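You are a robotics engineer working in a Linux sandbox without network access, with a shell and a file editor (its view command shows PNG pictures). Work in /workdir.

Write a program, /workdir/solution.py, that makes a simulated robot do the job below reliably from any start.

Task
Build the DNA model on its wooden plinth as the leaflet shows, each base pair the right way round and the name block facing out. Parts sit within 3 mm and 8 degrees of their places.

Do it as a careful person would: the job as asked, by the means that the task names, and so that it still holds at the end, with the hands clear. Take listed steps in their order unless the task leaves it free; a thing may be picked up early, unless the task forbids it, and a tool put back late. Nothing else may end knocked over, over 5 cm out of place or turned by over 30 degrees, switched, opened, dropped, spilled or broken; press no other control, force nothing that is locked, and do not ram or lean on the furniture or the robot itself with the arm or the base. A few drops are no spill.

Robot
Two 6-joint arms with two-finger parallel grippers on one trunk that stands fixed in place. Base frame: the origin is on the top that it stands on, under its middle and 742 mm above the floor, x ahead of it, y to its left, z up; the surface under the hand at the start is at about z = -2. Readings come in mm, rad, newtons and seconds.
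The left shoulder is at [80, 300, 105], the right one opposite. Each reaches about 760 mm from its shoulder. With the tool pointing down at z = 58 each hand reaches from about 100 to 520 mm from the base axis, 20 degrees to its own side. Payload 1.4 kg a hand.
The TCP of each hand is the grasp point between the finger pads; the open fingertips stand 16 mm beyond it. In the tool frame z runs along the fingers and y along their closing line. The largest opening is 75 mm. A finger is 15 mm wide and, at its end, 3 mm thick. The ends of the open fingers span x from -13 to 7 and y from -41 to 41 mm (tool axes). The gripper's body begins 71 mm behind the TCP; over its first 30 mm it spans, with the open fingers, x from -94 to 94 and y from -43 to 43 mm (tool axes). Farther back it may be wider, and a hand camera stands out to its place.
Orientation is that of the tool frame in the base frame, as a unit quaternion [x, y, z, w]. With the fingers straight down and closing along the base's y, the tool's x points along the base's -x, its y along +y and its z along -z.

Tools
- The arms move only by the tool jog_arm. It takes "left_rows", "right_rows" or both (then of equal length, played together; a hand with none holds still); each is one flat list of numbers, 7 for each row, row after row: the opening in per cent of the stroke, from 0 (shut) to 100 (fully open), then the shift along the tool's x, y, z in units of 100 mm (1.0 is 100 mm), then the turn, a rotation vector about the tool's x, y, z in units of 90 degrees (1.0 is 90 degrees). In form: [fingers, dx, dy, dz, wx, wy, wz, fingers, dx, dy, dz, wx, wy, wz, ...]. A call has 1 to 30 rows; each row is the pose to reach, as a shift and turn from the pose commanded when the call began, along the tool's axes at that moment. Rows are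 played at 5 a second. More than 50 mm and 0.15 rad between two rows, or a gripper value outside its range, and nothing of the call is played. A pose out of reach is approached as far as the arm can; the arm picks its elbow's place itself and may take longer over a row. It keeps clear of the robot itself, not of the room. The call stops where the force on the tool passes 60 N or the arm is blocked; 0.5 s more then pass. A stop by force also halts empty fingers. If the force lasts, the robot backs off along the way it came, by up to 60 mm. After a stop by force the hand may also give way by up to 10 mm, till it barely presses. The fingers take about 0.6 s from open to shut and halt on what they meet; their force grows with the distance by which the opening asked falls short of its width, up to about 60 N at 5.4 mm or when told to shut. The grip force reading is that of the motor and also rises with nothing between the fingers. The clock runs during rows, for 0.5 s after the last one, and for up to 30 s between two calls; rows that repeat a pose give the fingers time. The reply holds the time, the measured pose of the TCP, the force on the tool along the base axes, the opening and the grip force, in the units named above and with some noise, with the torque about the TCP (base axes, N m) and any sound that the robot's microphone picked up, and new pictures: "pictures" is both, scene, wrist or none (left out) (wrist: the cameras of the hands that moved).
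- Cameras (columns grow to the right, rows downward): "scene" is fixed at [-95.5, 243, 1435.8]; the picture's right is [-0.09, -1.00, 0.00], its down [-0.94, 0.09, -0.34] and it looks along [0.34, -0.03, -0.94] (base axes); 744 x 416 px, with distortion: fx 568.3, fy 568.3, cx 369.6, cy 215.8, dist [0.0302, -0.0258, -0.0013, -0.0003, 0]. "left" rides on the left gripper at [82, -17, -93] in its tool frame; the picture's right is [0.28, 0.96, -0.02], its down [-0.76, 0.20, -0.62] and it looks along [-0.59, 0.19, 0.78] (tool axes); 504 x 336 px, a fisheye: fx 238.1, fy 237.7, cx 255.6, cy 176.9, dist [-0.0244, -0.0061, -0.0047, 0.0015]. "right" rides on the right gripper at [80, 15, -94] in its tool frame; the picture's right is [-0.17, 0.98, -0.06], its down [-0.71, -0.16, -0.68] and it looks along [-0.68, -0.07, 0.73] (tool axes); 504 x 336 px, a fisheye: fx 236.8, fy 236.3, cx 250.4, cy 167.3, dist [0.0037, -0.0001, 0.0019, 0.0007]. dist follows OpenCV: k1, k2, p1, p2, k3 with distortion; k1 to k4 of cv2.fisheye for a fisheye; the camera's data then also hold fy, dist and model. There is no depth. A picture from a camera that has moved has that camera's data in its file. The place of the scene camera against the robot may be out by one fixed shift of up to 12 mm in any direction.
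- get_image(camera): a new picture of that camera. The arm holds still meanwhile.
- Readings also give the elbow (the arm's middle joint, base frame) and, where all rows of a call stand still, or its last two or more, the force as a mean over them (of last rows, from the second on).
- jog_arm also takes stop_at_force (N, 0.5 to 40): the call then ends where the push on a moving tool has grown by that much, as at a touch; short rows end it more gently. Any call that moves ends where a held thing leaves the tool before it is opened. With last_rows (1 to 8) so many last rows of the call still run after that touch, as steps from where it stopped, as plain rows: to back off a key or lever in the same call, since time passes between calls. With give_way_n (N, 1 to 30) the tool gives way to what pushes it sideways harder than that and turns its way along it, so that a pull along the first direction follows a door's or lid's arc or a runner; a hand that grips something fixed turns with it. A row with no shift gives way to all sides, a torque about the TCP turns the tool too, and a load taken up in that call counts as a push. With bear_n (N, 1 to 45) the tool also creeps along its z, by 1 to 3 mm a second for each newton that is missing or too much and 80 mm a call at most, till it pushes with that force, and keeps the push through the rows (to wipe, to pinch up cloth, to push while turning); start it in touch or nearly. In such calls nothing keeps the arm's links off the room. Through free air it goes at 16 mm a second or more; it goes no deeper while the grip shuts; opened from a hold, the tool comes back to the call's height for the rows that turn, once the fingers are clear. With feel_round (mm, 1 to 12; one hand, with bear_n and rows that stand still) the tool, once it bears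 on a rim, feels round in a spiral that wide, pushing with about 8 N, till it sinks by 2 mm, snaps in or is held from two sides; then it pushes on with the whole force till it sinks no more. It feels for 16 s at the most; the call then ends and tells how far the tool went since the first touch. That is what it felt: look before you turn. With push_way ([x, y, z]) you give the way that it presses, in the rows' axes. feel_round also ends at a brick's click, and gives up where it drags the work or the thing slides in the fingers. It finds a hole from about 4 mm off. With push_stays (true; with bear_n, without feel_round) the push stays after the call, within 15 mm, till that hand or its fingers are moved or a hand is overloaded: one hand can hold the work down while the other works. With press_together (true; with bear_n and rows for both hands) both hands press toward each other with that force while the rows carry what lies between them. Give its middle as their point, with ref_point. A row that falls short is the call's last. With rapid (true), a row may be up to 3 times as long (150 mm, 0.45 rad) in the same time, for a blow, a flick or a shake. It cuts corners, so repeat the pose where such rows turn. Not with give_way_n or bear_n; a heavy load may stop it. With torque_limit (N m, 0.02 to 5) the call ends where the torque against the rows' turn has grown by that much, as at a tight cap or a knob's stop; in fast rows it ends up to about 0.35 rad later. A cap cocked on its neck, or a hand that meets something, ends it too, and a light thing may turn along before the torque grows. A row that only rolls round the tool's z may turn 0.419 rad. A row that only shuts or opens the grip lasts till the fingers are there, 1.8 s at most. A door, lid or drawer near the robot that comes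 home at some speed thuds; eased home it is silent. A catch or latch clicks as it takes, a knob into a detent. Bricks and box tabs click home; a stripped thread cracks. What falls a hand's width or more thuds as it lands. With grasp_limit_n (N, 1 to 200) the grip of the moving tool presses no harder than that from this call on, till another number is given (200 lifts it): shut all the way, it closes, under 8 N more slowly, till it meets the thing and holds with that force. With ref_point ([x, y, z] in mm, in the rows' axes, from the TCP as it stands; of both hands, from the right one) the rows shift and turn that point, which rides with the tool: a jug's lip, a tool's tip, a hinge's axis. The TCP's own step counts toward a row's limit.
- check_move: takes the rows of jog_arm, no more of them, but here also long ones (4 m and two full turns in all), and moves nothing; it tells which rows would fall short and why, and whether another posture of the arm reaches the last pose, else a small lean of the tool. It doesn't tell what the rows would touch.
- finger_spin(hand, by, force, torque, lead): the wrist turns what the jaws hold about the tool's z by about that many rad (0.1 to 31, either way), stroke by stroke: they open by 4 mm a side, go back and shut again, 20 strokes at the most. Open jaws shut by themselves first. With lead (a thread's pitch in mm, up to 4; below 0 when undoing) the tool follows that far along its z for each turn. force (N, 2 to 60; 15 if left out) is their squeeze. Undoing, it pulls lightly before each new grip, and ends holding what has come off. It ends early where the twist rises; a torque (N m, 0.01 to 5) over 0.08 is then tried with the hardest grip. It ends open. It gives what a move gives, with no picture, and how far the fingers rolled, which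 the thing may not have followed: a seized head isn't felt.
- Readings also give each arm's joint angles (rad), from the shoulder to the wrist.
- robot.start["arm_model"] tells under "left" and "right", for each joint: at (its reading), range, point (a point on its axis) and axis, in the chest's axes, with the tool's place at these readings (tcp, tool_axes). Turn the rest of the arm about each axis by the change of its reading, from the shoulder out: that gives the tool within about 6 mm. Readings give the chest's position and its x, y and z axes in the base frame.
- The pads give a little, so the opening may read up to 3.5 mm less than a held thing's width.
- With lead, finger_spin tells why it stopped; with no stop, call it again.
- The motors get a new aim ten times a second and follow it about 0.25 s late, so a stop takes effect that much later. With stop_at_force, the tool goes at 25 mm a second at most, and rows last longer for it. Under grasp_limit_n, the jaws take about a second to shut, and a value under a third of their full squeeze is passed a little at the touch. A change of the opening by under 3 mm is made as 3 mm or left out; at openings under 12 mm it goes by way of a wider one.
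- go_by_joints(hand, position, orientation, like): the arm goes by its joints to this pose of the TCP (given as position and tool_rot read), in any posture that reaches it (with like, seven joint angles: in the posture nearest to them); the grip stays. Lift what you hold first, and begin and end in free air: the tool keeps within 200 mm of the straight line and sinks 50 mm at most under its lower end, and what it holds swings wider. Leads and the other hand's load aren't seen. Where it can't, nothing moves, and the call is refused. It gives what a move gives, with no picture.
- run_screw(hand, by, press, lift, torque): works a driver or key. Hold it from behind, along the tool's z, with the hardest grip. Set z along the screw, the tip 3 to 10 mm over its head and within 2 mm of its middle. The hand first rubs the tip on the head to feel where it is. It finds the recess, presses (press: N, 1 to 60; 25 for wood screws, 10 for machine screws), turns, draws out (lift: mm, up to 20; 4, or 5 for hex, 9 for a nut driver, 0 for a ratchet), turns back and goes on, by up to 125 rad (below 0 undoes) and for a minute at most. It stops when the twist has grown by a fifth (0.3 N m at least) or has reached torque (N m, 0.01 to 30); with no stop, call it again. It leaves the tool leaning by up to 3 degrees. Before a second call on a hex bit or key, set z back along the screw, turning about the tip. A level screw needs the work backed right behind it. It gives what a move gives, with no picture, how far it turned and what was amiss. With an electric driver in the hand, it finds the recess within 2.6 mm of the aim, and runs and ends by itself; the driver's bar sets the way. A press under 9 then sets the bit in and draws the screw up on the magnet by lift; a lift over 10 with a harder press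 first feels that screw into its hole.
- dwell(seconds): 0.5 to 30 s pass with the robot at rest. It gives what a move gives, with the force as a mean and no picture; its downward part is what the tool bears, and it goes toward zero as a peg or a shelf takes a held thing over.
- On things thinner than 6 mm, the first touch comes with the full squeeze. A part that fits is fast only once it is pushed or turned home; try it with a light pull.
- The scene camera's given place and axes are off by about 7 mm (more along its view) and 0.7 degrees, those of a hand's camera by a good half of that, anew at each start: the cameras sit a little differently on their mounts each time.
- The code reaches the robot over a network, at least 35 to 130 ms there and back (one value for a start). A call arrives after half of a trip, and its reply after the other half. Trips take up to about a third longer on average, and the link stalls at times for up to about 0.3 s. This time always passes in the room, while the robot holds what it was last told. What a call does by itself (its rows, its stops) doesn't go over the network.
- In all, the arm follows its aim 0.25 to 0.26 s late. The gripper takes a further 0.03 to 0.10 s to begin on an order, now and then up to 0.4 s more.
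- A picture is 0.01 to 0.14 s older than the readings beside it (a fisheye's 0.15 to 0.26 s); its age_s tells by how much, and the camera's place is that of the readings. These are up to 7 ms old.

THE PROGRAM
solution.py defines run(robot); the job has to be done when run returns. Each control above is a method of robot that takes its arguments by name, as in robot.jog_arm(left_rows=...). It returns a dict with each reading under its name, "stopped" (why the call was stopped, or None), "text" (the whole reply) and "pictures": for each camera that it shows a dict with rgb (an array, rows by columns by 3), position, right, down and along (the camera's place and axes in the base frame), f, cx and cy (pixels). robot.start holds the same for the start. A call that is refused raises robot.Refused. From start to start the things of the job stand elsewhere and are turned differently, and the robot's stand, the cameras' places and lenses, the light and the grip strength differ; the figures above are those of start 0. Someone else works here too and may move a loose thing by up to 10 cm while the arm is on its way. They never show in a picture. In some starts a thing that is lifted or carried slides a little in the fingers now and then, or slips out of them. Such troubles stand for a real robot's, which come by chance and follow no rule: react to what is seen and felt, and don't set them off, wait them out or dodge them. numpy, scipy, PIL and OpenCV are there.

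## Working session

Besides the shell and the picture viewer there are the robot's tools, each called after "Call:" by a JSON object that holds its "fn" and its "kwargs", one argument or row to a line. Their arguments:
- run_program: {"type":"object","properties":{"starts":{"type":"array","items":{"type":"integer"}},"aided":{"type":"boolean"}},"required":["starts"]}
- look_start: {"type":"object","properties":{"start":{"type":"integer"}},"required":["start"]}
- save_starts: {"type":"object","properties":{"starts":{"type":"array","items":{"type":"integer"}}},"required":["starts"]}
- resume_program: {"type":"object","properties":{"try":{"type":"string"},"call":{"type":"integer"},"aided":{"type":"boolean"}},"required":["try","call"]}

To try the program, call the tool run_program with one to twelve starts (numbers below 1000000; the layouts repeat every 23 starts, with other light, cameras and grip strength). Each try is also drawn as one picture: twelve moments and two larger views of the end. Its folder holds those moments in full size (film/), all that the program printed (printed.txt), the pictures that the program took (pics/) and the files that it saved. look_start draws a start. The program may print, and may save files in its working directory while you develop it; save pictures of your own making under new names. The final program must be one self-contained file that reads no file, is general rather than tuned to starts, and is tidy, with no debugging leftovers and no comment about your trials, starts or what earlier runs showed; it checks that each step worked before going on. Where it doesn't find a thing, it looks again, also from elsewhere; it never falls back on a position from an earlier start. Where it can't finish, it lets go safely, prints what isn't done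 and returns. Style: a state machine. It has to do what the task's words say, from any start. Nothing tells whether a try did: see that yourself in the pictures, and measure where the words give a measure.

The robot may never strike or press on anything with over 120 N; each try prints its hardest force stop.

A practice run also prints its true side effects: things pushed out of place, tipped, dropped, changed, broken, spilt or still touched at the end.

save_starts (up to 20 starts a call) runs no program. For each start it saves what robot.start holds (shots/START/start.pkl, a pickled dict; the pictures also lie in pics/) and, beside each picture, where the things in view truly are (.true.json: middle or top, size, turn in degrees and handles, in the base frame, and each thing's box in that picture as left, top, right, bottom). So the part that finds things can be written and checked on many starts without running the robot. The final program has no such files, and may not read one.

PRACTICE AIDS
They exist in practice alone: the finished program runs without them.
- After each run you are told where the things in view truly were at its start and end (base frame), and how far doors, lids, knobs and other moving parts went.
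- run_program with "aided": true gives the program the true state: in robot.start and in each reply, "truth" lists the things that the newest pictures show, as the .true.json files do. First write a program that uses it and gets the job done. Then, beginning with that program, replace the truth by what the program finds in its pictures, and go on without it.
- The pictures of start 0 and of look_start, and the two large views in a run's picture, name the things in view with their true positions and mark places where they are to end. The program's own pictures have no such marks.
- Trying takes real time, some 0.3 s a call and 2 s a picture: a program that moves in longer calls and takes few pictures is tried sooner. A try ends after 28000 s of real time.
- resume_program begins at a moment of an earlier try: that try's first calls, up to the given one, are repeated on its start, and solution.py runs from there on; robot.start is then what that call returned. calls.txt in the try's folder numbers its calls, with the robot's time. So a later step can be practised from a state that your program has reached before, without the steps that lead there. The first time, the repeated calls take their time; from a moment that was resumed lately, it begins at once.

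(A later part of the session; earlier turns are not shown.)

```bash
cd /workdir && cat src/h_world.py src/i_look.py
```

```text
# ---------------------------------------------------------------------------
# What is believed about the parts and about the arms' errors
# ---------------------------------------------------------------------------


def spread(mm, degrees):
    """Standard deviations of a twist."""
    return np.r_[np.broadcast_to(mm, 3), np.broadcast_to(degrees, 3) * DEG]


LYING_ANYWHERE = spread((30, 30, 0.1), (0.1, 0.1, 20))


class Belief:
    """One Kalman filter over all that is estimated; each member owns a slice of its state."""

    def __init__(self):
        self.covariance, self.members = np.zeros((0, 0)), []

    def add(self, member, deviations):
        count = len(self.covariance)
        member.slot = np.arange(count, count + len(deviations))
        self.covariance = np.pad(self.covariance, (0, len(deviations)))
        self.members.append(member)
        self.loosen(member, deviations)

    def remove(self, member):
        self.members.remove(member)
        self.covariance = np.delete(np.delete(self.covariance, member.slot, 0), member.slot, 1)
        for other in self.members:
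            other.slot = other.slot - len(member.slot) * (other.slot > member.slot[0])

    def loosen(self, member, deviations):
        self.covariance[member.slot, member.slot] += np.square(deviations)

    def widen(self, member, covariance):
        self.covariance[np.ix_(member.slot, member.slot)] += covariance

    def forget(self, member, deviations):
        self.covariance[member.slot] = self.covariance[:, member.slot] = 0.0
        self.loosen(member, deviations)

    def absorb(self, predict, measured, information, pull=0.0):
        """Takes in a measured pose; predict gives the expected one and its Jacobian."""
        done = np.zeros(len(self.covariance))
        for _ in range(3):
            expected, jacobian = predict()
            cross = self.covariance @ jacobian.T
            gain = cross @ np.linalg.inv(np.eye(6) + information @ jacobian @ cross)
            surprise = to_twist(inverse(expected) @ measured) + jacobian @ done
            step = gain @ (pull + information @ surprise) - done
            for member in self.members:
                member.correct(step[member.slot])
            done += step
        self.covariance -= gain @ information @ cross.T
        self.covariance = (self.covariance + self.covariance.T) / 2


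class Numbers:
    """Plain estimated numbers."""

    def __init__(self, belief, values, deviations):
        self.values = np.array(values, float)
        belief.add(self, deviations)

    def correct(self, step):
        self.values += step


class Frame:
    """An estimated pose relative to a parent frame."""

    def __init__(self, belief, parent, local, deviations):
        self.belief, self.parent, self.local = belief, parent, local
        self.slide = np.eye(4)
        belief.add(self, deviations)

    def correct(self, step):
        self.local = self.local @ from_twist(step)

    def pose(self):
        return (self.parent.pose() if self.parent else np.eye(4)) @ self.slide @ self.local

    def jacobian(self):
        """How the frame's twist, about the base's origin and axes, depends on the state."""
        jacobian = self.parent.jacobian() if self.parent else np.zeros((6, len(self.belief.covariance)))
        jacobian[:, self.slot] = adjoint(self.pose())
        return jacobian

    def located(self):
        """The pose, and how a twist about the frame's own axes depends on the state."""
        return self.pose(), adjoint(inverse(self.pose())) @ self.jacobian()

    def put(self, parent, local, deviations):
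        self.parent, self.local = parent, local
        self.belief.forget(self, deviations)


class Linkage(Numbers):
    """An arm's true end: its joints read with offsets, have backlash and sag under load."""

    def __init__(self, belief, kin):
        self.kin = kin
        self.foot = Frame(belief, None, shift(*kin.base), spread((12, 6, 5), (0.4, 1, 0.4)))
        offsets, sag = (0.4, 0.6, 0.6, 3, 2, 2), (0, 0.4, 0.3, 0.6, 0, 0)
        backlash = (0.15, 0.05, 0.05, 0.05, 0.05, 0.05)
        super().__init__(belief, np.zeros(18), np.array(offsets + backlash + sag) * DEG)
        self.read, self.heading = np.zeros(6), np.zeros(6)

    def _levers(self, read):
        points = self.kin.chain(read)[1][..., :2]
        reach = np.linalg.norm(points[..., 4:5, :] - points, axis=-1)
        return reach * (0, 1 / 400, 1 / 250, 1 / 74, 0, 0)

    def errors(self, read, heading=0.0):
        """What has to be added to the joints' readings."""
        offsets, backlash, sag = self.values.reshape(3, 6)
        return offsets + backlash * heading + sag * self._levers(read)

    def mounting(self):
        return self.foot.pose() @ shift(*-self.kin.base)

    def pose(self):
        return self.mounting() @ self.kin.tool(self.read + self.errors(self.read, self.heading))

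    def jacobian(self):
        by_joint = self.kin.jacobian(self.read + self.errors(self.read, self.heading), np.zeros(3))
        jacobian = self.foot.jacobian()
        by_joint = adjoint(self.mounting()) @ by_joint
        jacobian[:, self.slot] = np.hstack([by_joint, by_joint * self.heading,
                                            by_joint * self._levers(self.read)])
        return jacobian


class Hand:
    """Where an arm's jaws, fingers and camera truly are."""

    WOBBLE = spread(0.45, 0.13)

    def __init__(self, belief, arm, start_picture):
        self.belief, self.arm = belief, arm
        self.linkage = Linkage(belief, arm.kin)
        self.flange = Frame(belief, self.linkage, np.eye(4), spread(1.5, 0.7))
        self.jaws = Frame(belief, self.flange, np.eye(4), self.WOBBLE)
        mount = inverse(arm.tool) @ start_picture.read_pose
        self.camera = Frame(belief, self.jaws, mount, spread(4, 0.35))
        self.fingers = [Frame(belief, self.jaws, np.eye(4), spread(0.25, 0.25)) for _ in FINGERS]
        for finger, side in zip(self.fingers, FINGERS):
            finger.shape, finger.sightings = FINGERS[side], 0
        # Whatever the joints' errors, the TCP is read to some millimetres in front of the arm.
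        ahead = shift(*arm.kin.base) @ shift(340) @ DOWN
        self.linkage.read = arm.kin.solve(ahead)[0]
        belief.absorb(self.flange.located, ahead, np.diag(spread(3, 90) ** -2))
        self.rest = self.overview(np.sign(arm.kin.base[1]) * 50, 170, 160, 4)
        self.bound_for, self.white = None, np.full(3, 170.0)
        self.follow()

    def overview(self, bearing, radius, height, lean):
        """A posture that holds the hand high over the table; the angles are in degrees."""
        kin = self.arm.kin
        T = shift(*kin.base[:2]) @ turn(z=bearing * DEG) @ shift(radius, 0, height) @ turn(y=-lean * DEG)
        return kin.solve(T @ DOWN)[0].clip(kin.low + 0.04, kin.high - 0.04)

    def follow(self):
        """Takes over the arm's latest readings."""
        self.linkage.read, self.linkage.heading = self.arm.read, self.arm.lag / Arm.STICKING
        self.jaws.put(self.flange, np.eye(4), self.WOBBLE)
        for finger, side in zip(self.fingers, FINGERS):
            finger.slide = shift(y=side * self.arm.gap / 2)

    def posture_for(self, T):
        """The readings at which the jaws have these poses, and the slack to the arm's limits."""
        kin = self.arm.kin
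        true, short = kin.solve(inverse(self.linkage.mounting()) @ T @ inverse(self.flange.local))
        read = true - self.linkage.errors(true - self.linkage.errors(true))
        return read, np.minimum(kin.slack(read), read[..., 2] - 0.15 - short / 100)

    def reach(self, places, grips):
        """Postures for gripping things at these places, and how far they must lean to be in reach."""
        places, grips = (T[..., None, :, :] for T in np.broadcast_arrays(places, grips))
        leans = np.r_[-10:-4:2, -4:6:0.5, 6:26:2] * DEG
        swing = about(2, self.arm.kin.solve(places @ grips)[0][..., 0])
        R = swing @ about(1, -leans) @ swing.swapaxes(-1, -2) @ places[..., :3, :3]
        postures, slack = self.posture_for(poses(R, places[..., :3, 3]) @ grips)
        best = (np.minimum(slack, 0.04) - 0.2 * np.abs(leans)).argmax(-1)[..., None]
        in_reach = np.take_along_axis(slack, best, -1)[..., 0] >= 0.03
        return (np.take_along_axis(postures, best[..., None], -2)[..., 0, :],
                np.where(in_reach, np.abs(leans[best[..., 0]]), np.inf))

    def chain(self, read):
        """The jaws' poses and the joints' places and axes at these readings."""
        T, points, axes = self.arm.kin.chain(read + self.linkage.errors(read))
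        mounting = self.linkage.mounting()
        return mounting @ T @ self.flange.local, apply(mounting, points), axes


class Part(Frame):
    """One piece of the kit."""

    def __init__(self, belief, kind, parent, local):
        super().__init__(belief, parent, local, LYING_ANYWHERE)
        self.kind, self.shape, self.sightings, self.relays = kind, kind.shape, 0, 0
        self.built_in, self.turn_known = False, kind.symmetry == kind.fit_symmetry


class World:
    """The table, the parts found so far and the hands."""

    def __init__(self, arms, start):
        self.belief = Belief()
        self.scale = Numbers(self.belief, [1.0], [0.05])
        self.table = Frame(self.belief, None, shift(z=-4), spread((0, 0, 5), 0))
        self.hands = [Hand(self.belief, arm, Picture(start["pictures"][arm.side])) for arm in arms]
        self.parts, self.leaflet, self.handled = [], None, None
        self.on_table = [(0.0, 0.0)]
        cells = np.mgrid[30:720:30, -840:841:30].reshape(2, -1).T
        self.cells = cells[self.is_open(cells)]
        self.curiosity = np.ones(len(self.cells))

    @property
    def size(self):
        return self.scale.values[0]

    @property
    def floor(self):
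        return self.table.local[2, 3]

    @property
    def plinth(self):
        return next(iter(self.loose(PLINTH)), None)

    def loose(self, kind):
        return [part for part in self.parts if part.kind is kind and not part.built_in]

    def other(self, hand):
        return self.hands[1 - self.hands.index(hand)]

    def load_of(self, hand):
        return next((part for part in self.parts if part.parent is hand.jaws), None)

    def leeway(self, part, mm, degrees):
        """The covariance of a slide of this size, in the ways that the part is free to go."""
        shifts, turns = np.ones(3), np.ones(3)
        if part.parent is self.table:
            shifts[2] = turns[:2] = 0.02
        elif part.parent is not self.plinth:
            shifts[1] = turns[::2] = 0.2
        axes = adjoint(inverse(pose(part.local)))
        return axes * spread(mm * shifts, degrees * turns) ** 2 @ axes.T

    def is_open(self, places):
        """Whether a part could lie at these places (x, y): near an arm, but not in its foot."""
        reach = cdist(places, [hand.arm.kin.base[:2] for hand in self.hands]).min(1)
        return (reach > 85) & (reach < 720) & (np.linalg.norm(places, axis=1) > 80)

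    def is_table(self, places):
        """Whether these places (x, y) lie between things that have been seen on the table."""
        edges = ConvexHull(self.on_table).equations
        return (places @ edges[:, :2].T + edges[:, 2]).max(1) < -10

    def add(self, kind, T):
        local = shift(*T[:2, 3]) @ turn(z=yaw_of(T))
        self.on_table += list(apply(local, kind.shape.beads(40)[:, :3])[:, :2])
        if kind is PLINTH and self.plinth:
            self.plinth.put(self.table, local, LYING_ANYWHERE)
            return self.plinth
        self.parts.append(Part(self.belief, kind, self.table, local))
        return self.parts[-1]

    def lose(self, part):
        """Forgets a part that is not where it was; it is most likely near there."""
        self.curiosity += 5 * np.exp(-((self.cells - part.pose()[:2, 3]) ** 2).sum(1) / 130 ** 2)
        self.parts.remove(part)
        self.belief.remove(part)
        if part is self.handled:
            self.handled = None


# ---------------------------------------------------------------------------
# Bringing the belief up to date with a picture
# ---------------------------------------------------------------------------


class Look:
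    """Fits what is known to one picture, finds what is new in it and drops what has gone."""

    FARTHEST = 520.0

    def __init__(self, world, hand, data):
        self.world, self.hand, self.belief = world, hand, world.belief
        self.picture = Picture(data)
        hand.white = self.picture.balance(hand.camera.pose(), hand.white)
        self.masks = self.picture.colour_masks()
        self.fits, self.misfits = {}, {}
        for finger in hand.fingers:
            if finger.sightings < 8 and hand.arm.gap > 30:
                self.track(finger)
        self.track_parts(3.0)
        for kind in KINDS:
            for guess in self.guesses(kind):
                self.discover(kind, guess)
        self.track_parts(8.0)
        for part in [part for part in self.misfits if part in world.parts and self.is_gone(part)]:
            world.lose(part)
        self.read, self.seen_scene = hand.arm.read, self.scene()[1]

    def camera(self):
        """Where the picture was taken from, by all that is known now."""
        return self.hand.chain(self.read)[0] @ self.hand.camera.local

    def sample(self, places):
        """How well each of a grid of places is seen past the known bodies, and its colour."""
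        grid = np.indices(self.picture.size // 4).T * 4 + 2
        hidden = trace(self.seen_scene, self.picture.rays(grid.reshape(-1, 2)))[1] >= 0
        free = self.picture.inside(grid) & ~hidden.reshape(grid.shape[:2])
        free = cv2.erode(free.astype(np.float32), np.ones((3, 3), np.uint8))
        seen = apply(inverse(self.camera()), places).astype(np.float32)
        pixels = self.picture.pixels(seen).astype(np.float32)
        weight = cv2.remap(free, pixels / 4 - 0.5, None, cv2.INTER_NEAREST)
        return weight * np.minimum(1.0, 400 / np.linalg.norm(seen, axis=-1)) ** 2, self.picture.sample(pixels)

    def size_of(self, body):
        return 1.0 if body in self.hand.fingers else self.world.size

    def scene(self):
        """The bodies that may show, and their entries for tracing."""
        back = inverse(self.hand.camera.pose())
        bodies = self.hand.fingers + self.world.parts
        return bodies, [(body.shape, back @ body.pose(), self.size_of(body)) for body in bodies]

    def expect(self, body, size, local=np.eye(4)):
        """The pose in the camera at which a model of that size covers the body, and its Jacobian."""
        place = body.pose() @ local
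        T = inverse(self.hand.camera.pose()) @ place
        jacobian = adjoint(inverse(place)) @ (body.jacobian() - self.hand.camera.jacobian())
        if body not in self.hand.fingers:
            T[:3, 3] *= size / self.world.size
            jacobian[:3] *= size / self.world.size
            jacobian[:3, self.world.scale.slot[0]] = -T[:3, 3] @ T[:3, :3] / self.world.size
        return T, jacobian

    def doubt(self, body, local=np.eye(4)):
        T, jacobian = self.expect(body, self.size_of(body), local)
        return T, jacobian @ self.belief.covariance @ jacobian.T

    def blur(self, T, covariance):
        """By how many pixels a body's expected place in the picture may be off."""
        sight = unit(T[:3, 3] @ T[:3, :3])
        across = np.trace(covariance[:3, :3]) - sight @ covariance[:3, :3] @ sight
        mm = np.sqrt(across / 2 + 600 * np.trace(covariance[3:, 3:]))
        return mm * self.picture.focal[0] / np.linalg.norm(T[:3, 3])

    def take(self, body, fit):
        self.belief.absorb(lambda: self.expect(body, fit.size), fit.pose, fit.information, fit.pull)
        self.fits[body] = fit
        body.sightings += 1

    def track(self, body):
        T, covariance = self.doubt(body)
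        bodies, scene = self.scene()
        setting = self.picture, scene, bodies.index(body), self.hand.camera.pose()[2, :3]
        fit = Fit(*setting, covariance, hunt=self.blur(T, covariance) > 2.0)
        least = 0.45 if body.shape is BLOCK.shape else 0.58
        if body is self.world.handled:
            leeway = self.world.leeway(body, 3, 5)
            slid = Fit(*setting, covariance + leeway, hunt=True)
            if slid.quality > max(fit.quality + 0.08, least):
                DEBUG("slid", body.kind.name, fit.quality, slid.quality, to_twist(inverse(T) @ slid.pose))
                self.belief.widen(body, leeway)
                fit, covariance = slid, covariance + leeway
        drift = to_twist(inverse(T) @ fit.pose)
        if fit.quality >= least and drift @ np.linalg.solve(covariance, drift) < 40:
            self.take(body, fit)
        else:
            self.misfits[body] = fit

    def track_parts(self, most_blur):
        eye = self.hand.camera.pose()[:3, 3]
        for part in sorted(self.world.parts, key=lambda p: np.linalg.norm(p.pose()[:3, 3] - eye)):
            T, covariance = self.doubt(part)
            if (part not in self.fits and part.parent is not self.world.other(self.hand).jaws
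                    and np.linalg.norm(T[:3, 3]) < self.FARTHEST
                    and self.picture.inside(self.picture.pixels(T[:3, 3]), -20)
                    and (part is self.world.handled or self.blur(T, covariance) < most_blur)):
                self.track(part)

    def shown(self, part, points):
        """The pixels of points of a part, and whether the part should show there."""
        bodies, scene = self.scene()
        seen = apply(scene[bodies.index(part)][1], points * self.world.size)
        pixels = self.picture.pixels(seen)
        return pixels, self.picture.inside(pixels) & (trace(scene, unit(seen))[1] == bodies.index(part))

    def is_gone(self, part):
        """Whether bare table shows where a loose part should be."""
        if part in self.fits or part.parent is not self.world.table or part.kind is PLINTH:
            return False
        if part.kind is BLOCK:
            return self.misfits[part].count > 110 and self.misfits[part].quality < 0.3
        pixels, shown = self.shown(part, part.shape.spots)
        column, row = pixels[shown].round().astype(int).T
        return shown.mean() > 0.5 and self.masks[TABLE][row, column].mean() > 0.65

    def agreement(self, shape, poses_in_camera):
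        """For each pose, the share of the shape's spots that the picture shows in their colour."""
        seen = shape.spots * self.world.size @ poses_in_camera[:, :3, :3].transpose(0, 2, 1)
        pixels = self.picture.pixels(seen + poses_in_camera[:, None, :3, 3])
        column, row = pixels.round().astype(int).clip(0, self.picture.size - 1).transpose(2, 0, 1)
        shares = [self.masks[material][row, column][:, shape.spot_materials == material].mean(1)
                  for material in np.unique(shape.spot_materials)]
        return np.mean(shares, axis=0)

    def guesses(self, kind):
        """For each patch of colour that no known body explains, poses of a part that would."""
        for material, anchor, least_area, most_area in kind.patches:
            mask = cv2.morphologyEx(self.masks[material].astype(np.uint8), cv2.MORPH_OPEN,
                                    np.ones((3, 3), np.uint8))
            count, numbers, stats, middles = cv2.connectedComponentsWithStats(mask)
            for number in 1 + np.argsort(-stats[1:, cv2.CC_STAT_AREA]):
                camera, size = self.hand.camera.pose(), self.world.size
                ray = camera[:3, :3] @ self.picture.rays(middles[number])
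                far = (self.world.floor + anchor[2] * size - camera[2, 3]) / ray[2]
                area = stats[number, cv2.CC_STAT_AREA] * (far / self.picture.focal[0]) ** 2
                if not (0 < far < self.FARTHEST and ray[2] < -0.3 and least_area < area < most_area
                        and self.world.is_open([(camera[:3, 3] + far * ray)[:2]])[0]):
                    continue
                pixels = np.argwhere(numbers == number)[:, ::-1]
                rays = self.picture.rays(pixels[::1 + len(pixels) // 40])
                bodies, scene = self.scene()
                known = [entry for body, entry in zip(bodies, scene)
                         if body in self.fits or body.parent is not self.world.table]
                if np.mean(trace(known, rays)[1] >= 0) > 0.4:
                    continue
                turns = about(2, np.arange(0, 360, 4) * DEG)
                options = poses(turns, camera[:3, 3] + far * ray - turns @ anchor * size)
                shares = self.agreement(kind.shape, inverse(camera) @ options)
                if shares.max() > 0.4:
                    best = options[sum(np.roll(shares, k) for k in range(-2, 3)).argmax()]
                    yield [best @ turn(z=k * np.pi / 2) for k in range(4 if kind is PLINTH else 1)]

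    def fit_new(self, kind, guess):
        T, covariance = self.doubt(self.world.table, inverse(self.world.table.pose()) @ guess)
        sight = unit(T[:3, 3] @ T[:3, :3])
        mm, degrees = {PLINTH: (10, 8), CAP: (3, 0.1)}.get(kind, (3, 4))
        loose = np.diag(spread((mm, mm, 0.3), (0.2, 0.2, degrees)) ** 2)
        loose[3:5, 3:5] += covariance[3:5, 3:5]
        loose[:3, :3] += np.outer(sight, sight) * covariance[2, 2] / sight[2] ** 2
        scene = [entry for body, entry in zip(*self.scene())
                 if body in self.fits or body.parent is not self.world.table]
        return Fit(self.picture, scene + [(kind.shape, T, self.world.size)], len(scene),
                   self.hand.camera.pose()[2, :3], loose, hunt=True)

    def discover(self, kind, guesses):
        fit = max((self.fit_new(kind, guess) for guess in guesses), key=lambda f: f.quality)
        if fit.quality < 0.8 or fit.count < 20:
            return
        options = []
        for part in self.world.loose(kind):
            T, jacobian = self.expect(part, fit.size)
            yaw = yaw_of(inverse(T) @ fit.pose)
            turned = fit.turned(wrap(yaw, kind.symmetry) - yaw)
            drift = to_twist(inverse(T) @ turned.pose)
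            covariance = jacobian @ self.belief.covariance @ jacobian.T + turned.covariance
            options.append((drift @ np.linalg.solve(covariance, drift), np.linalg.norm(drift[:3]),
                            part, turned))
        if options and min(options, key=lambda o: o[0])[0] < 40:
            _, _, part, turned = min(options, key=lambda o: o[0])
            if part not in self.fits:
                self.take(part, turned)
            return
        for _, distance, part, _ in options:
            if distance < 25:
                if part in self.fits:
                    return
                if kind is not PLINTH:
                    self.world.lose(part)
        self.take(self.world.add(kind, self.hand.camera.pose() @ fit.pose), fit)
```

```bash
cd /workdir && cat src/c_kit.py src/k_room.py dev/rec.py dev/cap_test.py dev/judge.py dev/ed.py
```

```text
# ---------------------------------------------------------------------------
# The kit at its nominal size, and the gripper
# ---------------------------------------------------------------------------

# The leaflet's strand from the plinth up, and where its first base points on the plinth.
STRAND = "ATGGCTAAC"
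FIRST_TURN, TWIST, RISE = -20 * DEG, 36 * DEG, 18.85
HUB_HEIGHT, PAIR_HEIGHT, PEG_TOP = 9.7, 8.1, 25.8
PLINTH_TOP, PLINTH_HUB, FRAME_Y = 20.8, 46.1, -53.0


def rung_shape():
    solids = [(lathe((15, 0), (15, HUB_HEIGHT)), GREY), (peg(8, 5, HUB_HEIGHT, PEG_TOP, 1.9), GREY)]
    balls = []
    sugar, phosphate = (55, 0, 9.5), (52.6, 16.05, 18.45)
    backbone = [(54.15, -9.95, 3.9), sugar, phosphate, (50.1, 22.8, 22.2)]
    for T in (turn(), turn(z=np.pi)):
        solids.append((apply(T, box(12, 55, -3.9, 3.9, 2.0, 7.7)), GREY))
        solids += [(apply(T, rod(a, b, 3.5)), PURPLE) for a, b in zip(backbone, backbone[1:])]
        balls += [(apply(T, sugar), 8.1, PURPLE), (apply(T, phosphate), 5.65, ORANGE)]
    return Shape(solids, balls)


def pair_shape(long_colour, short_colour):
    def end(x):
        outline = ((abs(x), 10.8), (37, 10.8), (43.75, 5.8))
        return np.vstack([box(a, a, -b, b, 0, PAIR_HEIGHT) for a, b in outline]) * (np.sign(x), 1, 1)

    walls = ((-8.3, 8.3, 5.4, 10.8), (-8.3, 8.3, -10.8, -5.4), (-12, -8.3, -10.8, 10.8))
    return Shape([(end(8.3), long_colour), (end(-12), short_colour)]
                 + [(box(*wall, 0, PAIR_HEIGHT), long_colour) for wall in walls])


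def plinth_shape():
    slab = np.vstack([peg(69.6, 69.6, 4.5, PLINTH_TOP, 1.5), rectangle(-65, 65, -65, 65, 0)])
    disc = lathe((29.8, PLINTH_TOP), (29.8, 23.3), (28.05, 28.9), sides=32)
    frame = ((-39.8, 39.8, 8.55, 12.4), (-39.8, 39.8, -12.4, -8.55), (35.9, 39.8, -8.55, 8.55),
             (-39.8, -35.9, -8.55, 8.55))
    return Shape([(slab, WOOD), (disc, STEEL), (lathe((15.05, 28.9), (15.05, PLINTH_HUB)), GREY),
                  (apply(turn(z=FIRST_TURN - TWIST), peg(8, 5.1, PLINTH_HUB, 52.7, 1.6)), GREY)]
                 + [(box(*wall, PLINTH_TOP, 26.3) + (0, FRAME_Y, 0), STEEL) for wall in frame])


def finger_shape(side):
    """A finger in the tool's axes with its pad at y = 0, and the gripper's body behind it."""
    sections = [rectangle(-5.4, 6.3, 0, 2.7, 16), rectangle(-28.9, 5.7, 0.8, 7.6, -10.7),
                rectangle(-62.3, 7.1, 3.4, 23, -47.5)]
    solids = [(sections[0] + sections[1], FINGER), (sections[1] + sections[2], FINGER),
              (box(-64, 8, -1, 27, -75, -46), UNKNOWN), (box(-94, 8, -45, 28, -100, -59), UNKNOWN)]
    return Shape([(np.multiply(corners, (1, side, 1)), material) for corners, material in solids])


class Kind:
    """A sort of part.

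    symmetry, fit_symmetry: the turn about its z after which it looks, and sits, the same.
    patches: (material, middle, least and most area) of the colour patches that betray it.
    grips: for each turn of the jaws about its z, in degrees, its width between them.
    tip_height: how far the fingertips stay above its foot.
    """

    def __init__(self, name, shape, symmetries, patches, grips=None, tip_height=0.0):
        self.name, self.shape, self.patches = name, shape, patches
        self.symmetry, self.fit_symmetry = np.multiply(symmetries, DEG)
        self.grips, self.tip_height = grips, tip_height


def pair_kind(name, long_colour, short_colour):
    patches = [(long_colour, (17, 0, 6), 250, 2500), (short_colour, (-27, 0, 6), 150, 1500)]
    return Kind(name, pair_shape(long_colour, short_colour), (360, 360), patches, {0: 21.6, 180: 21.6}, 1.7)


RUNG = Kind("rung", rung_shape(), (180, 180), [(PURPLE, (55, 0, 10), 70, 700)],
            {0: 10, 90: 16, 180: 10, 270: 16}, HUB_HEIGHT + 2.5)
PAIR_AT, PAIR_GC = pair_kind("A-T pair", GREEN, RED), pair_kind("G-C pair", YELLOW, BLUE)
PLINTH = Kind("plinth", plinth_shape(), (360, 360), [(WOOD, (0, 0, 14), 4000, 30000)])
BLOCK = Kind("name block", Shape([(box(-35, 35, -8, 8, 0, 18.9), WHITE)]), (180, 360), [],
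             {0: 16, 180: 16}, 9.0)
CAP = Kind("cap", Shape([(lathe((14.6, 0), (14.6, 15.8), (11.9, 20.5), (6, 23.6)), BLACK)]), (0.1, 180),
           [(BLACK, (0, 0, 11), 350, 1300)], dict.fromkeys(range(0, 360, 30), 29.2), 4.0)
KINDS = (PLINTH, RUNG, PAIR_AT, PAIR_GC, CAP, BLOCK)
FINGERS = {side: finger_shape(side) for side in (1, -1)}


class Step:
    """One part to add, and its place on the plinth.

    snug: how far above its place the part binds, so that it has to be pressed from there on.
    entry: from how far above that its seat guides it.
    under: the step that adds its seat.
    """

    def __init__(self, name, kind, place, entry, under=None, snug=0.0):
        self.name, self.kind, self.place = name, kind, place
        self.entry, self.under, self.snug, self.part = entry, under, snug, None


def leaflet_steps(strand):
    steps, rung = [Step("name block", BLOCK, shift(0, FRAME_Y, PLINTH_TOP), 5.5)], None
    place = shift(z=PLINTH_HUB) @ turn(z=FIRST_TURN)
    for layer, base in enumerate(strand, 1):
        rung = Step("rung %d" % layer, RUNG, place, PEG_TOP - RISE, rung)
        way_round = turn(z=0 if base in "AG" else np.pi)
        steps += [rung, Step("base pair %d" % layer, PAIR_AT if base in "AT" else PAIR_GC,
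                             place @ shift(z=HUB_HEIGHT) @ way_round, PEG_TOP - HUB_HEIGHT, rung)]
        place = place @ shift(z=RISE) @ turn(z=TWIST)
    return steps + [Step("cap", CAP, rung.place @ shift(z=RISE), 2.3, rung, snug=4.7)]


# ---------------------------------------------------------------------------
# Room to move
# ---------------------------------------------------------------------------


def string(start, end, radius, count):
    """Balls (x, y, z, radius) from one point to another; the points may be arrays of points."""
    shares = np.linspace(0, 1, count)[:, None]
    points = np.asarray(start, float)[..., None, :] * (1 - shares) + np.asarray(end)[..., None, :] * shares
    return np.concatenate([points, np.full(points.shape[:-1] + (1,), float(radius))], -1)


MAST = Shape([(lathe((62, 0), (62, 75), (45, 150), (45, 600)), BLACK)])
ARM_FOOT = Shape([(box(-45, 45, -105, 105, 0, 22), BLACK), (lathe((52, 0), (58, 135)), BLACK)])
WHOLE_HELIX = Shape([(lathe((66, PLINTH_HUB), (66, 235)), PURPLE)])
GRIPPER_BODY = np.vstack([string((x, -33, -80), (x, 33, -80), 19, 4) for x in (-14, -34, -54, -74)]
                         + [string((-44, 0, -110), (-44, 0, -166), 38, 3)])


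def hand_beads(hand, gap, spacing):
    """Balls that cover the gripper and its camera, in the jaws' frame."""
    camera = hand.camera.local[:3, 3]
    return np.vstack([GRIPPER_BODY, string((-10, 0, -118), camera - 12 * UP, 14, 5),
                      np.r_[camera + (6, 0, -10), 25]]
                     + [FINGERS[side].beads(spacing) + (0, side * gap / 2, 0, 0) for side in FINGERS])


def carried(T, beads):
    radii = np.broadcast_to(beads[:, 3:], T.shape[:-2] + (len(beads), 1))
    return np.concatenate([apply(T, beads[:, :3]), radii], -1)


def arm_beads(hand, postures, riders):
    """Balls that cover the arm in each posture, with those that ride on its jaws."""
    T, points, axes = hand.chain(postures)
    _, shoulder, elbow, wrist, centre, _ = np.moveaxis(points, -2, 0)
    along = unit(wrist - elbow)
    crook = elbow + 14 * along + 58 * np.cross(along, axes[..., 2, :])
    return np.concatenate([string(0.35 * shoulder + 0.65 * elbow, elbow, 50, 4), string(crook, wrist, 44, 9),
                           string(wrist, centre - 45 * axes[..., 4, :], 40, 3), carried(T, riders)], -2)


class Room:
    """All that one hand has to keep clear of."""

    def __init__(self, world, hand, ignore=None, other_at_rest=False, model_built=False):
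        self.hand, self.floor = hand, world.floor
        self.things = [(part.shape, part.pose(), world.size) for part in world.parts
                       if part is not ignore and part.parent is not hand.jaws]
        self.things += [(MAST, np.eye(4), 1.0)]
        self.things += [(ARM_FOOT, shift(*each.arm.kin.base[:2]), 1.0) for each in world.hands]
        if world.leaflet:
            self.things.append((BOARD, world.leaflet[0] @ shift(-10), world.leaflet[1]))
        if model_built and world.plinth:
            self.things.append((WHOLE_HELIX, world.plinth.pose(), world.size))
        self.peak = max((apply(part.pose(), UP * part.shape.high[2] * world.size) for part in world.parts
                         if part.parent is world.plinth and part.kind is not BLOCK),
                        key=lambda p: p[2], default=-99 * UP)
        other = world.other(hand)
        self.other = arm_beads(other, other.rest if other_at_rest else other.arm.read,
                               hand_beads(other, other.arm.gap, 40))

    def clearance(self, beads, enough):
        """For each row of balls, the least gap to any thing, up to what is enough."""
        least = np.full(len(beads), float(enough))
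        rows, flat = np.repeat(np.arange(len(beads)), beads.shape[1]), beads.reshape(-1, 4)
        low, high = (flat[:, :3] - flat[:, 3:]).min(0), (flat[:, :3] + flat[:, 3:]).max(0)
        for shape, T, size in self.things:
            if np.linalg.norm(T[:3, 3] - T[:3, 3].clip(low, high)) > shape.reach * size + enough:
                continue
            local = apply(inverse(T), flat[:, :3]) / size
            outside = np.linalg.norm(local - local.clip(shape.low, shape.high), axis=1)
            near = np.flatnonzero(outside * size - flat[:, 3] < least[rows])
            if len(near):
                gaps = np.maximum(shape.distance(local[near]), outside[near] - 1e3 * (outside[near] == 0))
                np.minimum.at(least, rows[near], gaps * size - flat[near, 3])
        gaps = (cdist(flat[:, :3], self.other[:, :3]) - self.other[:, 3]).min(1) - flat[:, 3]
        return np.minimum(least, gaps.reshape(beads.shape[:2]).min(1) - 25)

    def headroom(self, beads):
        return (beads[..., 2] - beads[..., 3]).min(-1) - self.floor

    def berth(self, beads):
        """The gap to a wide column round the helix, which the least touch may topple."""
        outside = np.linalg.norm(beads[..., :2] - self.peak[:2], axis=-1) - 88
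        return (np.maximum(outside, beads[..., 2] - self.peak[2]) - beads[..., 3]).min(-1)

    def gaps(self, postures, riders, enough):
        """For each posture: the clearance, the height over any part that may lie unseen, and the berth."""
        beads = arm_beads(self.hand, postures, riders)
        return np.c_[self.clearance(beads, enough), self.headroom(beads) - 22, self.berth(beads)]


class Route:
    """Seeks a smooth way for an arm to a goal posture.

    A way is a Bezier curve in bearing, radius, height and the share of the hand's turn.
    """

    MARGIN = 18.0
    LOWEST, HIGHEST = (-2.4, 20, 0, 0), (2.4, 680, 520, 1)

    def __init__(self, room, goal, riders):
        self.room, self.hand, self.riders = room, room.hand, riders
        self.ends = np.array([self.hand.arm.aim, goal])
        jaws = self.hand.chain(self.ends)[0]
        x, y = (jaws[:, :2, 3] - self.hand.arm.kin.base[:2]).T
        self.start, self.end = np.c_[np.arctan2(y, x), np.hypot(x, y), jaws[:, 2, 3], (0, 1)]
        self.attitude, change = jaws[0, :3, :3], jaws[1, :3, :3] @ jaws[0, :3, :3].T
        by_joints = np.diff(self.ends[:, 0] - self.ends[:, 5])[0]
        yaw = np.arctan2(change[1, 0] - change[0, 1], change[0, 0] + change[1, 1])
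        self.yaw = by_joints + wrap(yaw - by_joints)
        self.tilt = rotation_vector(about(2, -self.yaw) @ change)
        self.gaps_at_ends = room.gaps(self.ends, riders, self.MARGIN)

    def curve(self, handles):
        """Points along a curve at even distances, and those distances."""
        t = np.linspace(0, 1, 100)[:, None]
        fine = ((1 - t) ** 3 * self.start + t ** 3 * self.end
                + 3 * t * (1 - t) * ((1 - t) * handles[0] + t * handles[1]))
        steps = np.diff(fine, axis=0) * (1, 1, 1, 100 * (abs(self.yaw) + np.linalg.norm(self.tilt)))
        steps[:, 0] *= fine[1:, 1]
        gone = np.r_[0, np.cumsum(np.linalg.norm(steps, axis=1) + 1e-6)]
        marks = np.linspace(0, gone[-1], int(gone[-1] / 15) + 2)
        return np.array([np.interp(marks, gone, column) for column in fine.T]), marks

    def postures(self, bearing, radius, z, share):
        kin = self.hand.arm.kin
        R = about(2, self.yaw * share) @ Rotation.from_rotvec(np.outer(share, self.tilt)).as_matrix()
        p = np.c_[kin.base[0] + radius * np.cos(bearing), kin.base[1] + radius * np.sin(bearing), z]
        return self.hand.posture_for(poses(R @ self.attitude, p))[0].clip(
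            np.minimum(kin.low + 0.04, self.ends.min(0)), np.maximum(kin.high - 0.04, self.ends.max(0)))

    def weigh(self, handles, to_beat):
        """A way's cost, whether it is safe, and its postures. Short, low and roomy ways are cheap."""
        points, marks = self.curve(handles)
        cost = marks[-1] * (1 + points[2].mean() / 200)
        if cost > to_beat:
            return np.inf, False, None
        postures = self.postures(*points)
        if np.abs(np.diff(postures, axis=0)).max() > 0.5 or postures[:, 2].min() < 0.1:
            return np.inf, False, None
        from_ends = np.array([marks, marks[::-1]])[..., None]
        wanted = (self.gaps_at_ends[:, None] + from_ends * (0.3, 0.3, 0.1)).min(0).clip(None, self.MARGIN)
        lack = (wanted - self.room.gaps(postures, self.riders, self.MARGIN)).clip(0)
        return cost + (lack ** 2).sum(0) @ (10, 10, 2), (lack <= 1 + 0.3 * wanted.clip(0))[:, :2].all(), postures

    def find(self):
        """The postures of the best way found, or None."""
        chance = np.random.default_rng(0)
        handles = self.start + np.c_[[1 / 3, 2 / 3]] * (self.end - self.start)
        least, safe, postures = self.weigh(handles, np.inf)
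        for trial in range(700):
            if safe and trial >= 90:
                break
            stir = chance.normal(0, (0.2, 70, 60, 0.4), (2, 4))
            if trial < 30 or (trial % 2 and not safe):
                detour = stir + (0, chance.normal(-50, 160), chance.exponential(150), 0)
                tried = self.start + np.sort(chance.uniform(-0.4, 1.4, (2, 1)).clip(0, 1), 0) * (self.end - self.start)
                tried += chance.uniform() * detour
            else:
                tried = handles + chance.uniform(0.1, 0.7) * stir
            tried = tried.clip(self.LOWEST, self.HIGHEST)
            outcome = self.weigh(tried, least if safe else np.inf)
            if (not outcome[1], outcome[0]) < (not safe, least):
                handles, (least, safe, postures) = tried, outcome
        DEBUG("route", trial, np.r_[self.gaps_at_ends[:, 2], self.room.gaps(postures, self.riders, 18).min(0)].round()) if postures is not None and (trial > 90 or self.room.gaps(postures, self.riders, 18)[:, 2].min() < min(16, *self.gaps_at_ends[:, 2]) - 8) else 0
        return [*postures[1:-1], self.ends[1]] if safe else None




import pickle, traceback, time
np.set_printoptions(precision=2,suppress=True,linewidth=200)
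def DEBUG(*a):
    f=lambda x: f'{x[:3]} {x[3:]/DEG}' if isinstance(x,np.ndarray) and x.shape==(6,) else f'{x:.2f}' if isinstance(x,float) else x
    x=''
    if a[0] in('approach','align','insert','released'):
        m=BUILDER.move; lk=BUILDER.body.looks[-1]; q=lambda p:(lambda f:f'{f.quality:.2f}/{f.count}' if f else '-')(lk.fits.get(p) or lk.misfits.get(p))+'!'*(p not in lk.fits)
        x=f'F {m.hand.arm.force} q {q(m.part)} {q(m.step.under.part if m.step and m.step.under else BUILDER.world.plinth)}'
    print(f'  [{len(REC.log)-1}]',*map(f,a),x)
def _wrap(cls,name,before):
    old=getattr(cls,name)
    def new(self,*a,**k): before(self,*a,**k); return old(self,*a,**k)
    setattr(cls,name,new)
def _b(s): global BUILDER; BUILDER=s
_wrap(Builder,'run',_b)
def _a(s):
    m=s.move; G=m.grip
    print(f'[{len(REC.log)-1}] t={REC.last["clock"]:.0f} MOVE',m.hand.arm.side,m.part.kind.name,m.part.pose()[:3,3].round(),'->',m.step.name if m.step else m.spot[:2,3].round(),f'w {m.width:.1f} lean {np.arcsin(G[2,0])/DEG:.0f}')
_wrap(Builder,'approach',_a)
_wrap(World,'lose',lambda s,p:DEBUG('LOSE',p.kind.name,p.pose()[:3,3].round(),p.sightings))
_wrap(World,'add',lambda s,k,T,*a:len(REC.log)>8 and DEBUG('ADD',k.name,T[:3,3].round(),tilt_of(T)/DEG))
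_wrap(Builder,'search',lambda s:DEBUG('SEARCH',[k.name for k in s.missing()]))
class Rec:
    def __init__(s,robot):
        s.r=robot; s.log=[]; s.start=robot.start; s.Refused=robot.Refused; s.add('start',{},robot.start); s.last=robot.start
    def add(s,n,k,o):
        if isinstance(o,dict): o={**o,'pictures':{c:{a:b for a,b in p.items() if a!='rgb'}|{'sum':int(np.asarray(p['rgb']).sum())} for c,p in (o.get('pictures') or {}).items()}}
        s.log.append((n,k,o))
    def __getattr__(s,n):
        def f(**k):
            try: o=getattr(s.r,n)(**k)
            except s.Refused as e:
                s.add(n,k,str(e)); print('REFUSED',n,e); raise
            s.add(n,k,o)
            if 'clock' in o: s.last=o
            if o.get('stopped'): print('STOPPED',len(s.log)-1,o['stopped'])
            for l in o.get('text','').split('\n'):
                if not l.startswith(('clock','left_','right_','chest','left joints','right joints')) and '.png' not in l and l.strip(): print('  TEXT',len(s.log)-1,l[:200])
            return o
        return f
_run=run
def run(robot):
    global REC
    import sys
    REC=R=Rec(robot); so=sys.stdout; sys.stdout=f=open('trace.txt','w')
    try: _run(R)
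    except Exception: print(traceback.format_exc())
    finally: pickle.dump(R.log,open('log.pkl','wb')); sys.stdout=so; f.close()
    L=open('trace.txt').read().split('\n'); print(sum('MOVE' in l for l in L),'moves',sum('Setback' in l for l in L),'setbacks;',L[-2][:70])
def leaflet_steps(strand):
    return [Step("cap", CAP, shift(z=PLINTH_HUB) @ turn(z=FIRST_TURN-TWIST), 2.3,None,4.7)]
Builder.MOST_SETBACKS=1
# judge.py RUN[:call]...: true offsets of the built parts (aided logs)
import pickle,sys,numpy as np
for a in sys.argv[1:]:
    run,*c=a.split(':'); L=pickle.load(open(f'/workdir/runs/{run}/log.pkl','rb'))[:int(c[0]) if c else None]
    T=[x[2]['truth'] for x in L if isinstance(x[2],dict) and x[2].get('truth')]
    P=[x for t in T for x in t if x['name']=='model plinth'][-1]; s=P['size'][0]/140; got={}
    y=np.radians(P['yaw']); R=np.array([[np.cos(y),np.sin(y)],[-np.sin(y),np.cos(y)]])
    for t in T[-6:]:
        for x in t:
            d=R@np.subtract(x['centre'],P['centre'])[:2]; z=(x['foot_top_z'][0]-P['foot_top_z'][0])/s
            if z<10 or np.hypot(*d)>70: continue
            w=lambda a,p:round((a+p/2)%p-p/2)
            if 'block' in x['name']: got[-1]=f"blk({d[0]:.0f},{d[1]+53*s:.0f},{w(x['yaw']-P['yaw'],360)})"; continue
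            pair='pair' in x['name']; k=round((z-46.1-9.7*pair)/18.85)
            if not 0<=k<9: continue
            b='ATGGCTAAC'[k]; e=w(x['yaw']-P['yaw']+20-36*k-180*(b in 'TC'),360 if pair else 180)
            got[2*k+pair]=f"{'rp'[pair]}{k+1}({d[0]:.0f},{d[1]:.0f},{e}{',T%d'%x['tilt'] if x['tilt'] else ''})"+'WRONG'*(pair and ('green' in x['name'])!=(b in 'AT'))
    print(run,' '.join(got[k] for k in sorted(got)).replace('-0,','0,'))
def sub(p,a,b,n=1):
    p='/workdir/src/'+p if '/' not in p else p
    import glob
    p=glob.glob(p+'*')[0]; s=open(p).read()
    assert s.count(a)>=1,(p,a)
    assert n==0 or s.count(a)==n,(p,a,s.count(a))
    open(p,'w').write(s.replace(a,b))
def between(p,a,b,new):
    import glob
    p=glob.glob('/workdir/src/'+p+'*')[0]; s=open(p).read()
    assert s.count(a)==1,(p,a,s.count(a))
    i=s.index(a); j=s.index(b,i+1) if b else len(s)
    open(p,'w').write(s[:i]+new+s[j:])
```

```bash
cd /workdir; for r in 015_start19 015_start20; do grep -v TEXT runs/$r/trace.txt | cut -c1-220 | tail -32; done
```

```text
  [7] block guess [ 253.5 -143.5] 0.21 
  [7] block guess [ 115.5 -640. ] 0.01 
  [7] block guess [ 190.5 -692.5] 0.01 
  [7] block guess [537.  333.5] 0.01 
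  [7] block guess [ 247.5 -161.5] -0.01 
  [7] block guess [  82.5 -671.5] 0.01 
  [7] relay cost 2.83 direct inf ideal 0.00 
[7] t=18 MOVE right cap [497. -61.  -6.] -> [200. -60.] w 30.5 lean -20
  [8] approach [-2.   -0.64 33.94] F [-1.4 -0.7 -1.5] q 1.00/74 -!
  [9] approach [ 1.23 -0.17  0.04] F [-0.2 -0.2  0.2] q 0.97/78 -!
  [13] LOSE name block [ 254. -144.   -6.] 0 
  [13] slot -38.00 0.96 
  [18] direct cost 1.41 ideal 0.00 
[18] t=58 MOVE left cap [199. -59.  -6.] -> cap w 30.5 lean 0
  [20] approach [ 0.64  0.35 33.55] F [-1.8  0.9  0.3] q 1.00/71 -!
  [21] approach [ 0.55 -0.74  0.22] F [-0.3  0.9  0.6] q 0.95/77 -!
  [25] align [-0.04 -0.9   6.75] [-0.51  0.19 -0.16] F [ 0.3 -0.6  0.1] q 0.81/43 0.90/673
  [27] insert -3.00 [-0.15 -0.56  0.1 ] [-0.24 -0.21 -0.05] F [0.2 0.1 5.3] q 0.58/43 0.88/639
  [29] released [-0.34 -0.35  0.03] [0.03 0.01 0.1 ] [-0.48  0.08] F [-0.7 -0.5 -0.7] q 0.80/69 0.90/656
  [29] thumb 19 -2.40 
  [33] thumb on [-1.2   0.37 -0.67] [0.7 0.3 4.9] 
  [34] thumb push [-1.97  0.52 -4.43] [-0.5 -2.2 22.5] [-0.002329843103240581, -0.03914887827713709, -0.010502373418030952, 0.33009020536013, 0.24917135677171998, -0.10411803756901117] 
  [37] insert 2.59 F [ 0.4 -0.8 -1. ] q 0.77/69 0.79/792
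  [40] thumb on [-1.4   0.79 -0.89] [0.4 0.7 5.2] 
  [41] thumb push [-2.91  1.08 -7.71] [ 0.1 -1.2 32.5] [-0.00195865614014179, -0.06126952500854893, -0.006811197305897743, 0.424137435488148, 0.33240325706942575, -0.14014433252949454] 
  [44] insert 0.72 F [-0.6  0.6 -0.7] q 0.97/68 0.78/787
The model is built.
  [50] LOSE rung [285.  83.  -7.] 19 
  [50] ADD rung [286.  86.  -7.] 0.07 
  [50] ADD rung [246.  65.  -7.] 0.06 
  [50] LOSE rung [302. -13.  -7.] 19 
Setback: the spot for the cap is no longer free
  [53] ADD plinth [206.  -7.  -7.] 0.10 
  [54] ADD plinth [324. -54.  -8.] 0.05 
  [54] LOSE rung [286.  86.  -7.] 4 
  [54] ADD rung [296.  94.  -7.] 0.06 
  [54] ADD rung [269.  86.  -7.] 0.03 
  [54] LOSE rung [447.   8.  -7.] 22 
  [54] ADD rung [453.   9.  -8.] 0.05 
  [54] LOSE rung [246.  65.  -7.] 4 
Setback: the spot for the cap is no longer free
  [57] ADD plinth [331. -57.  -7.] 0.08 
  [57] LOSE rung [453.   9.  -7.] 3 
  [57] ADD rung [458.   8.  -7.] 0.08 
  [58] ADD plinth [ 393. -168.   -7.] 0.16 
  [58] LOSE rung [458.   8.  -7.] 1 
  [58] ADD rung [467.  10.  -7.] 0.02 
  [58] LOSE rung [460. -95.  -7.] 25 
  [58] ADD rung [ 476. -106.   -7.] 0.04 
  [58] LOSE A-T pair [ 406. -259.   -7.] 22 
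  [58] ADD A-T pair [ 402. -273.   -7.] 0.02 
Setback: the spot for the cap is no longer free
  [61] ADD plinth [ 395. -179.   -7.] 0.26 
  [61] LOSE A-T pair [ 402. -273.   -7.] 3 
  [61] ADD A-T pair [ 403. -279.   -7.] 0.01 
  [62] slid cap 0.58 1.00 [-2.72  0.66 -2.02] [-0.13  0.42  0.04] 
  [62] LOSE rung [164. 104.  -7.] 11 
  [62] ADD rung [155. 109.  -7.] 0.01 
Not done: cap.
```

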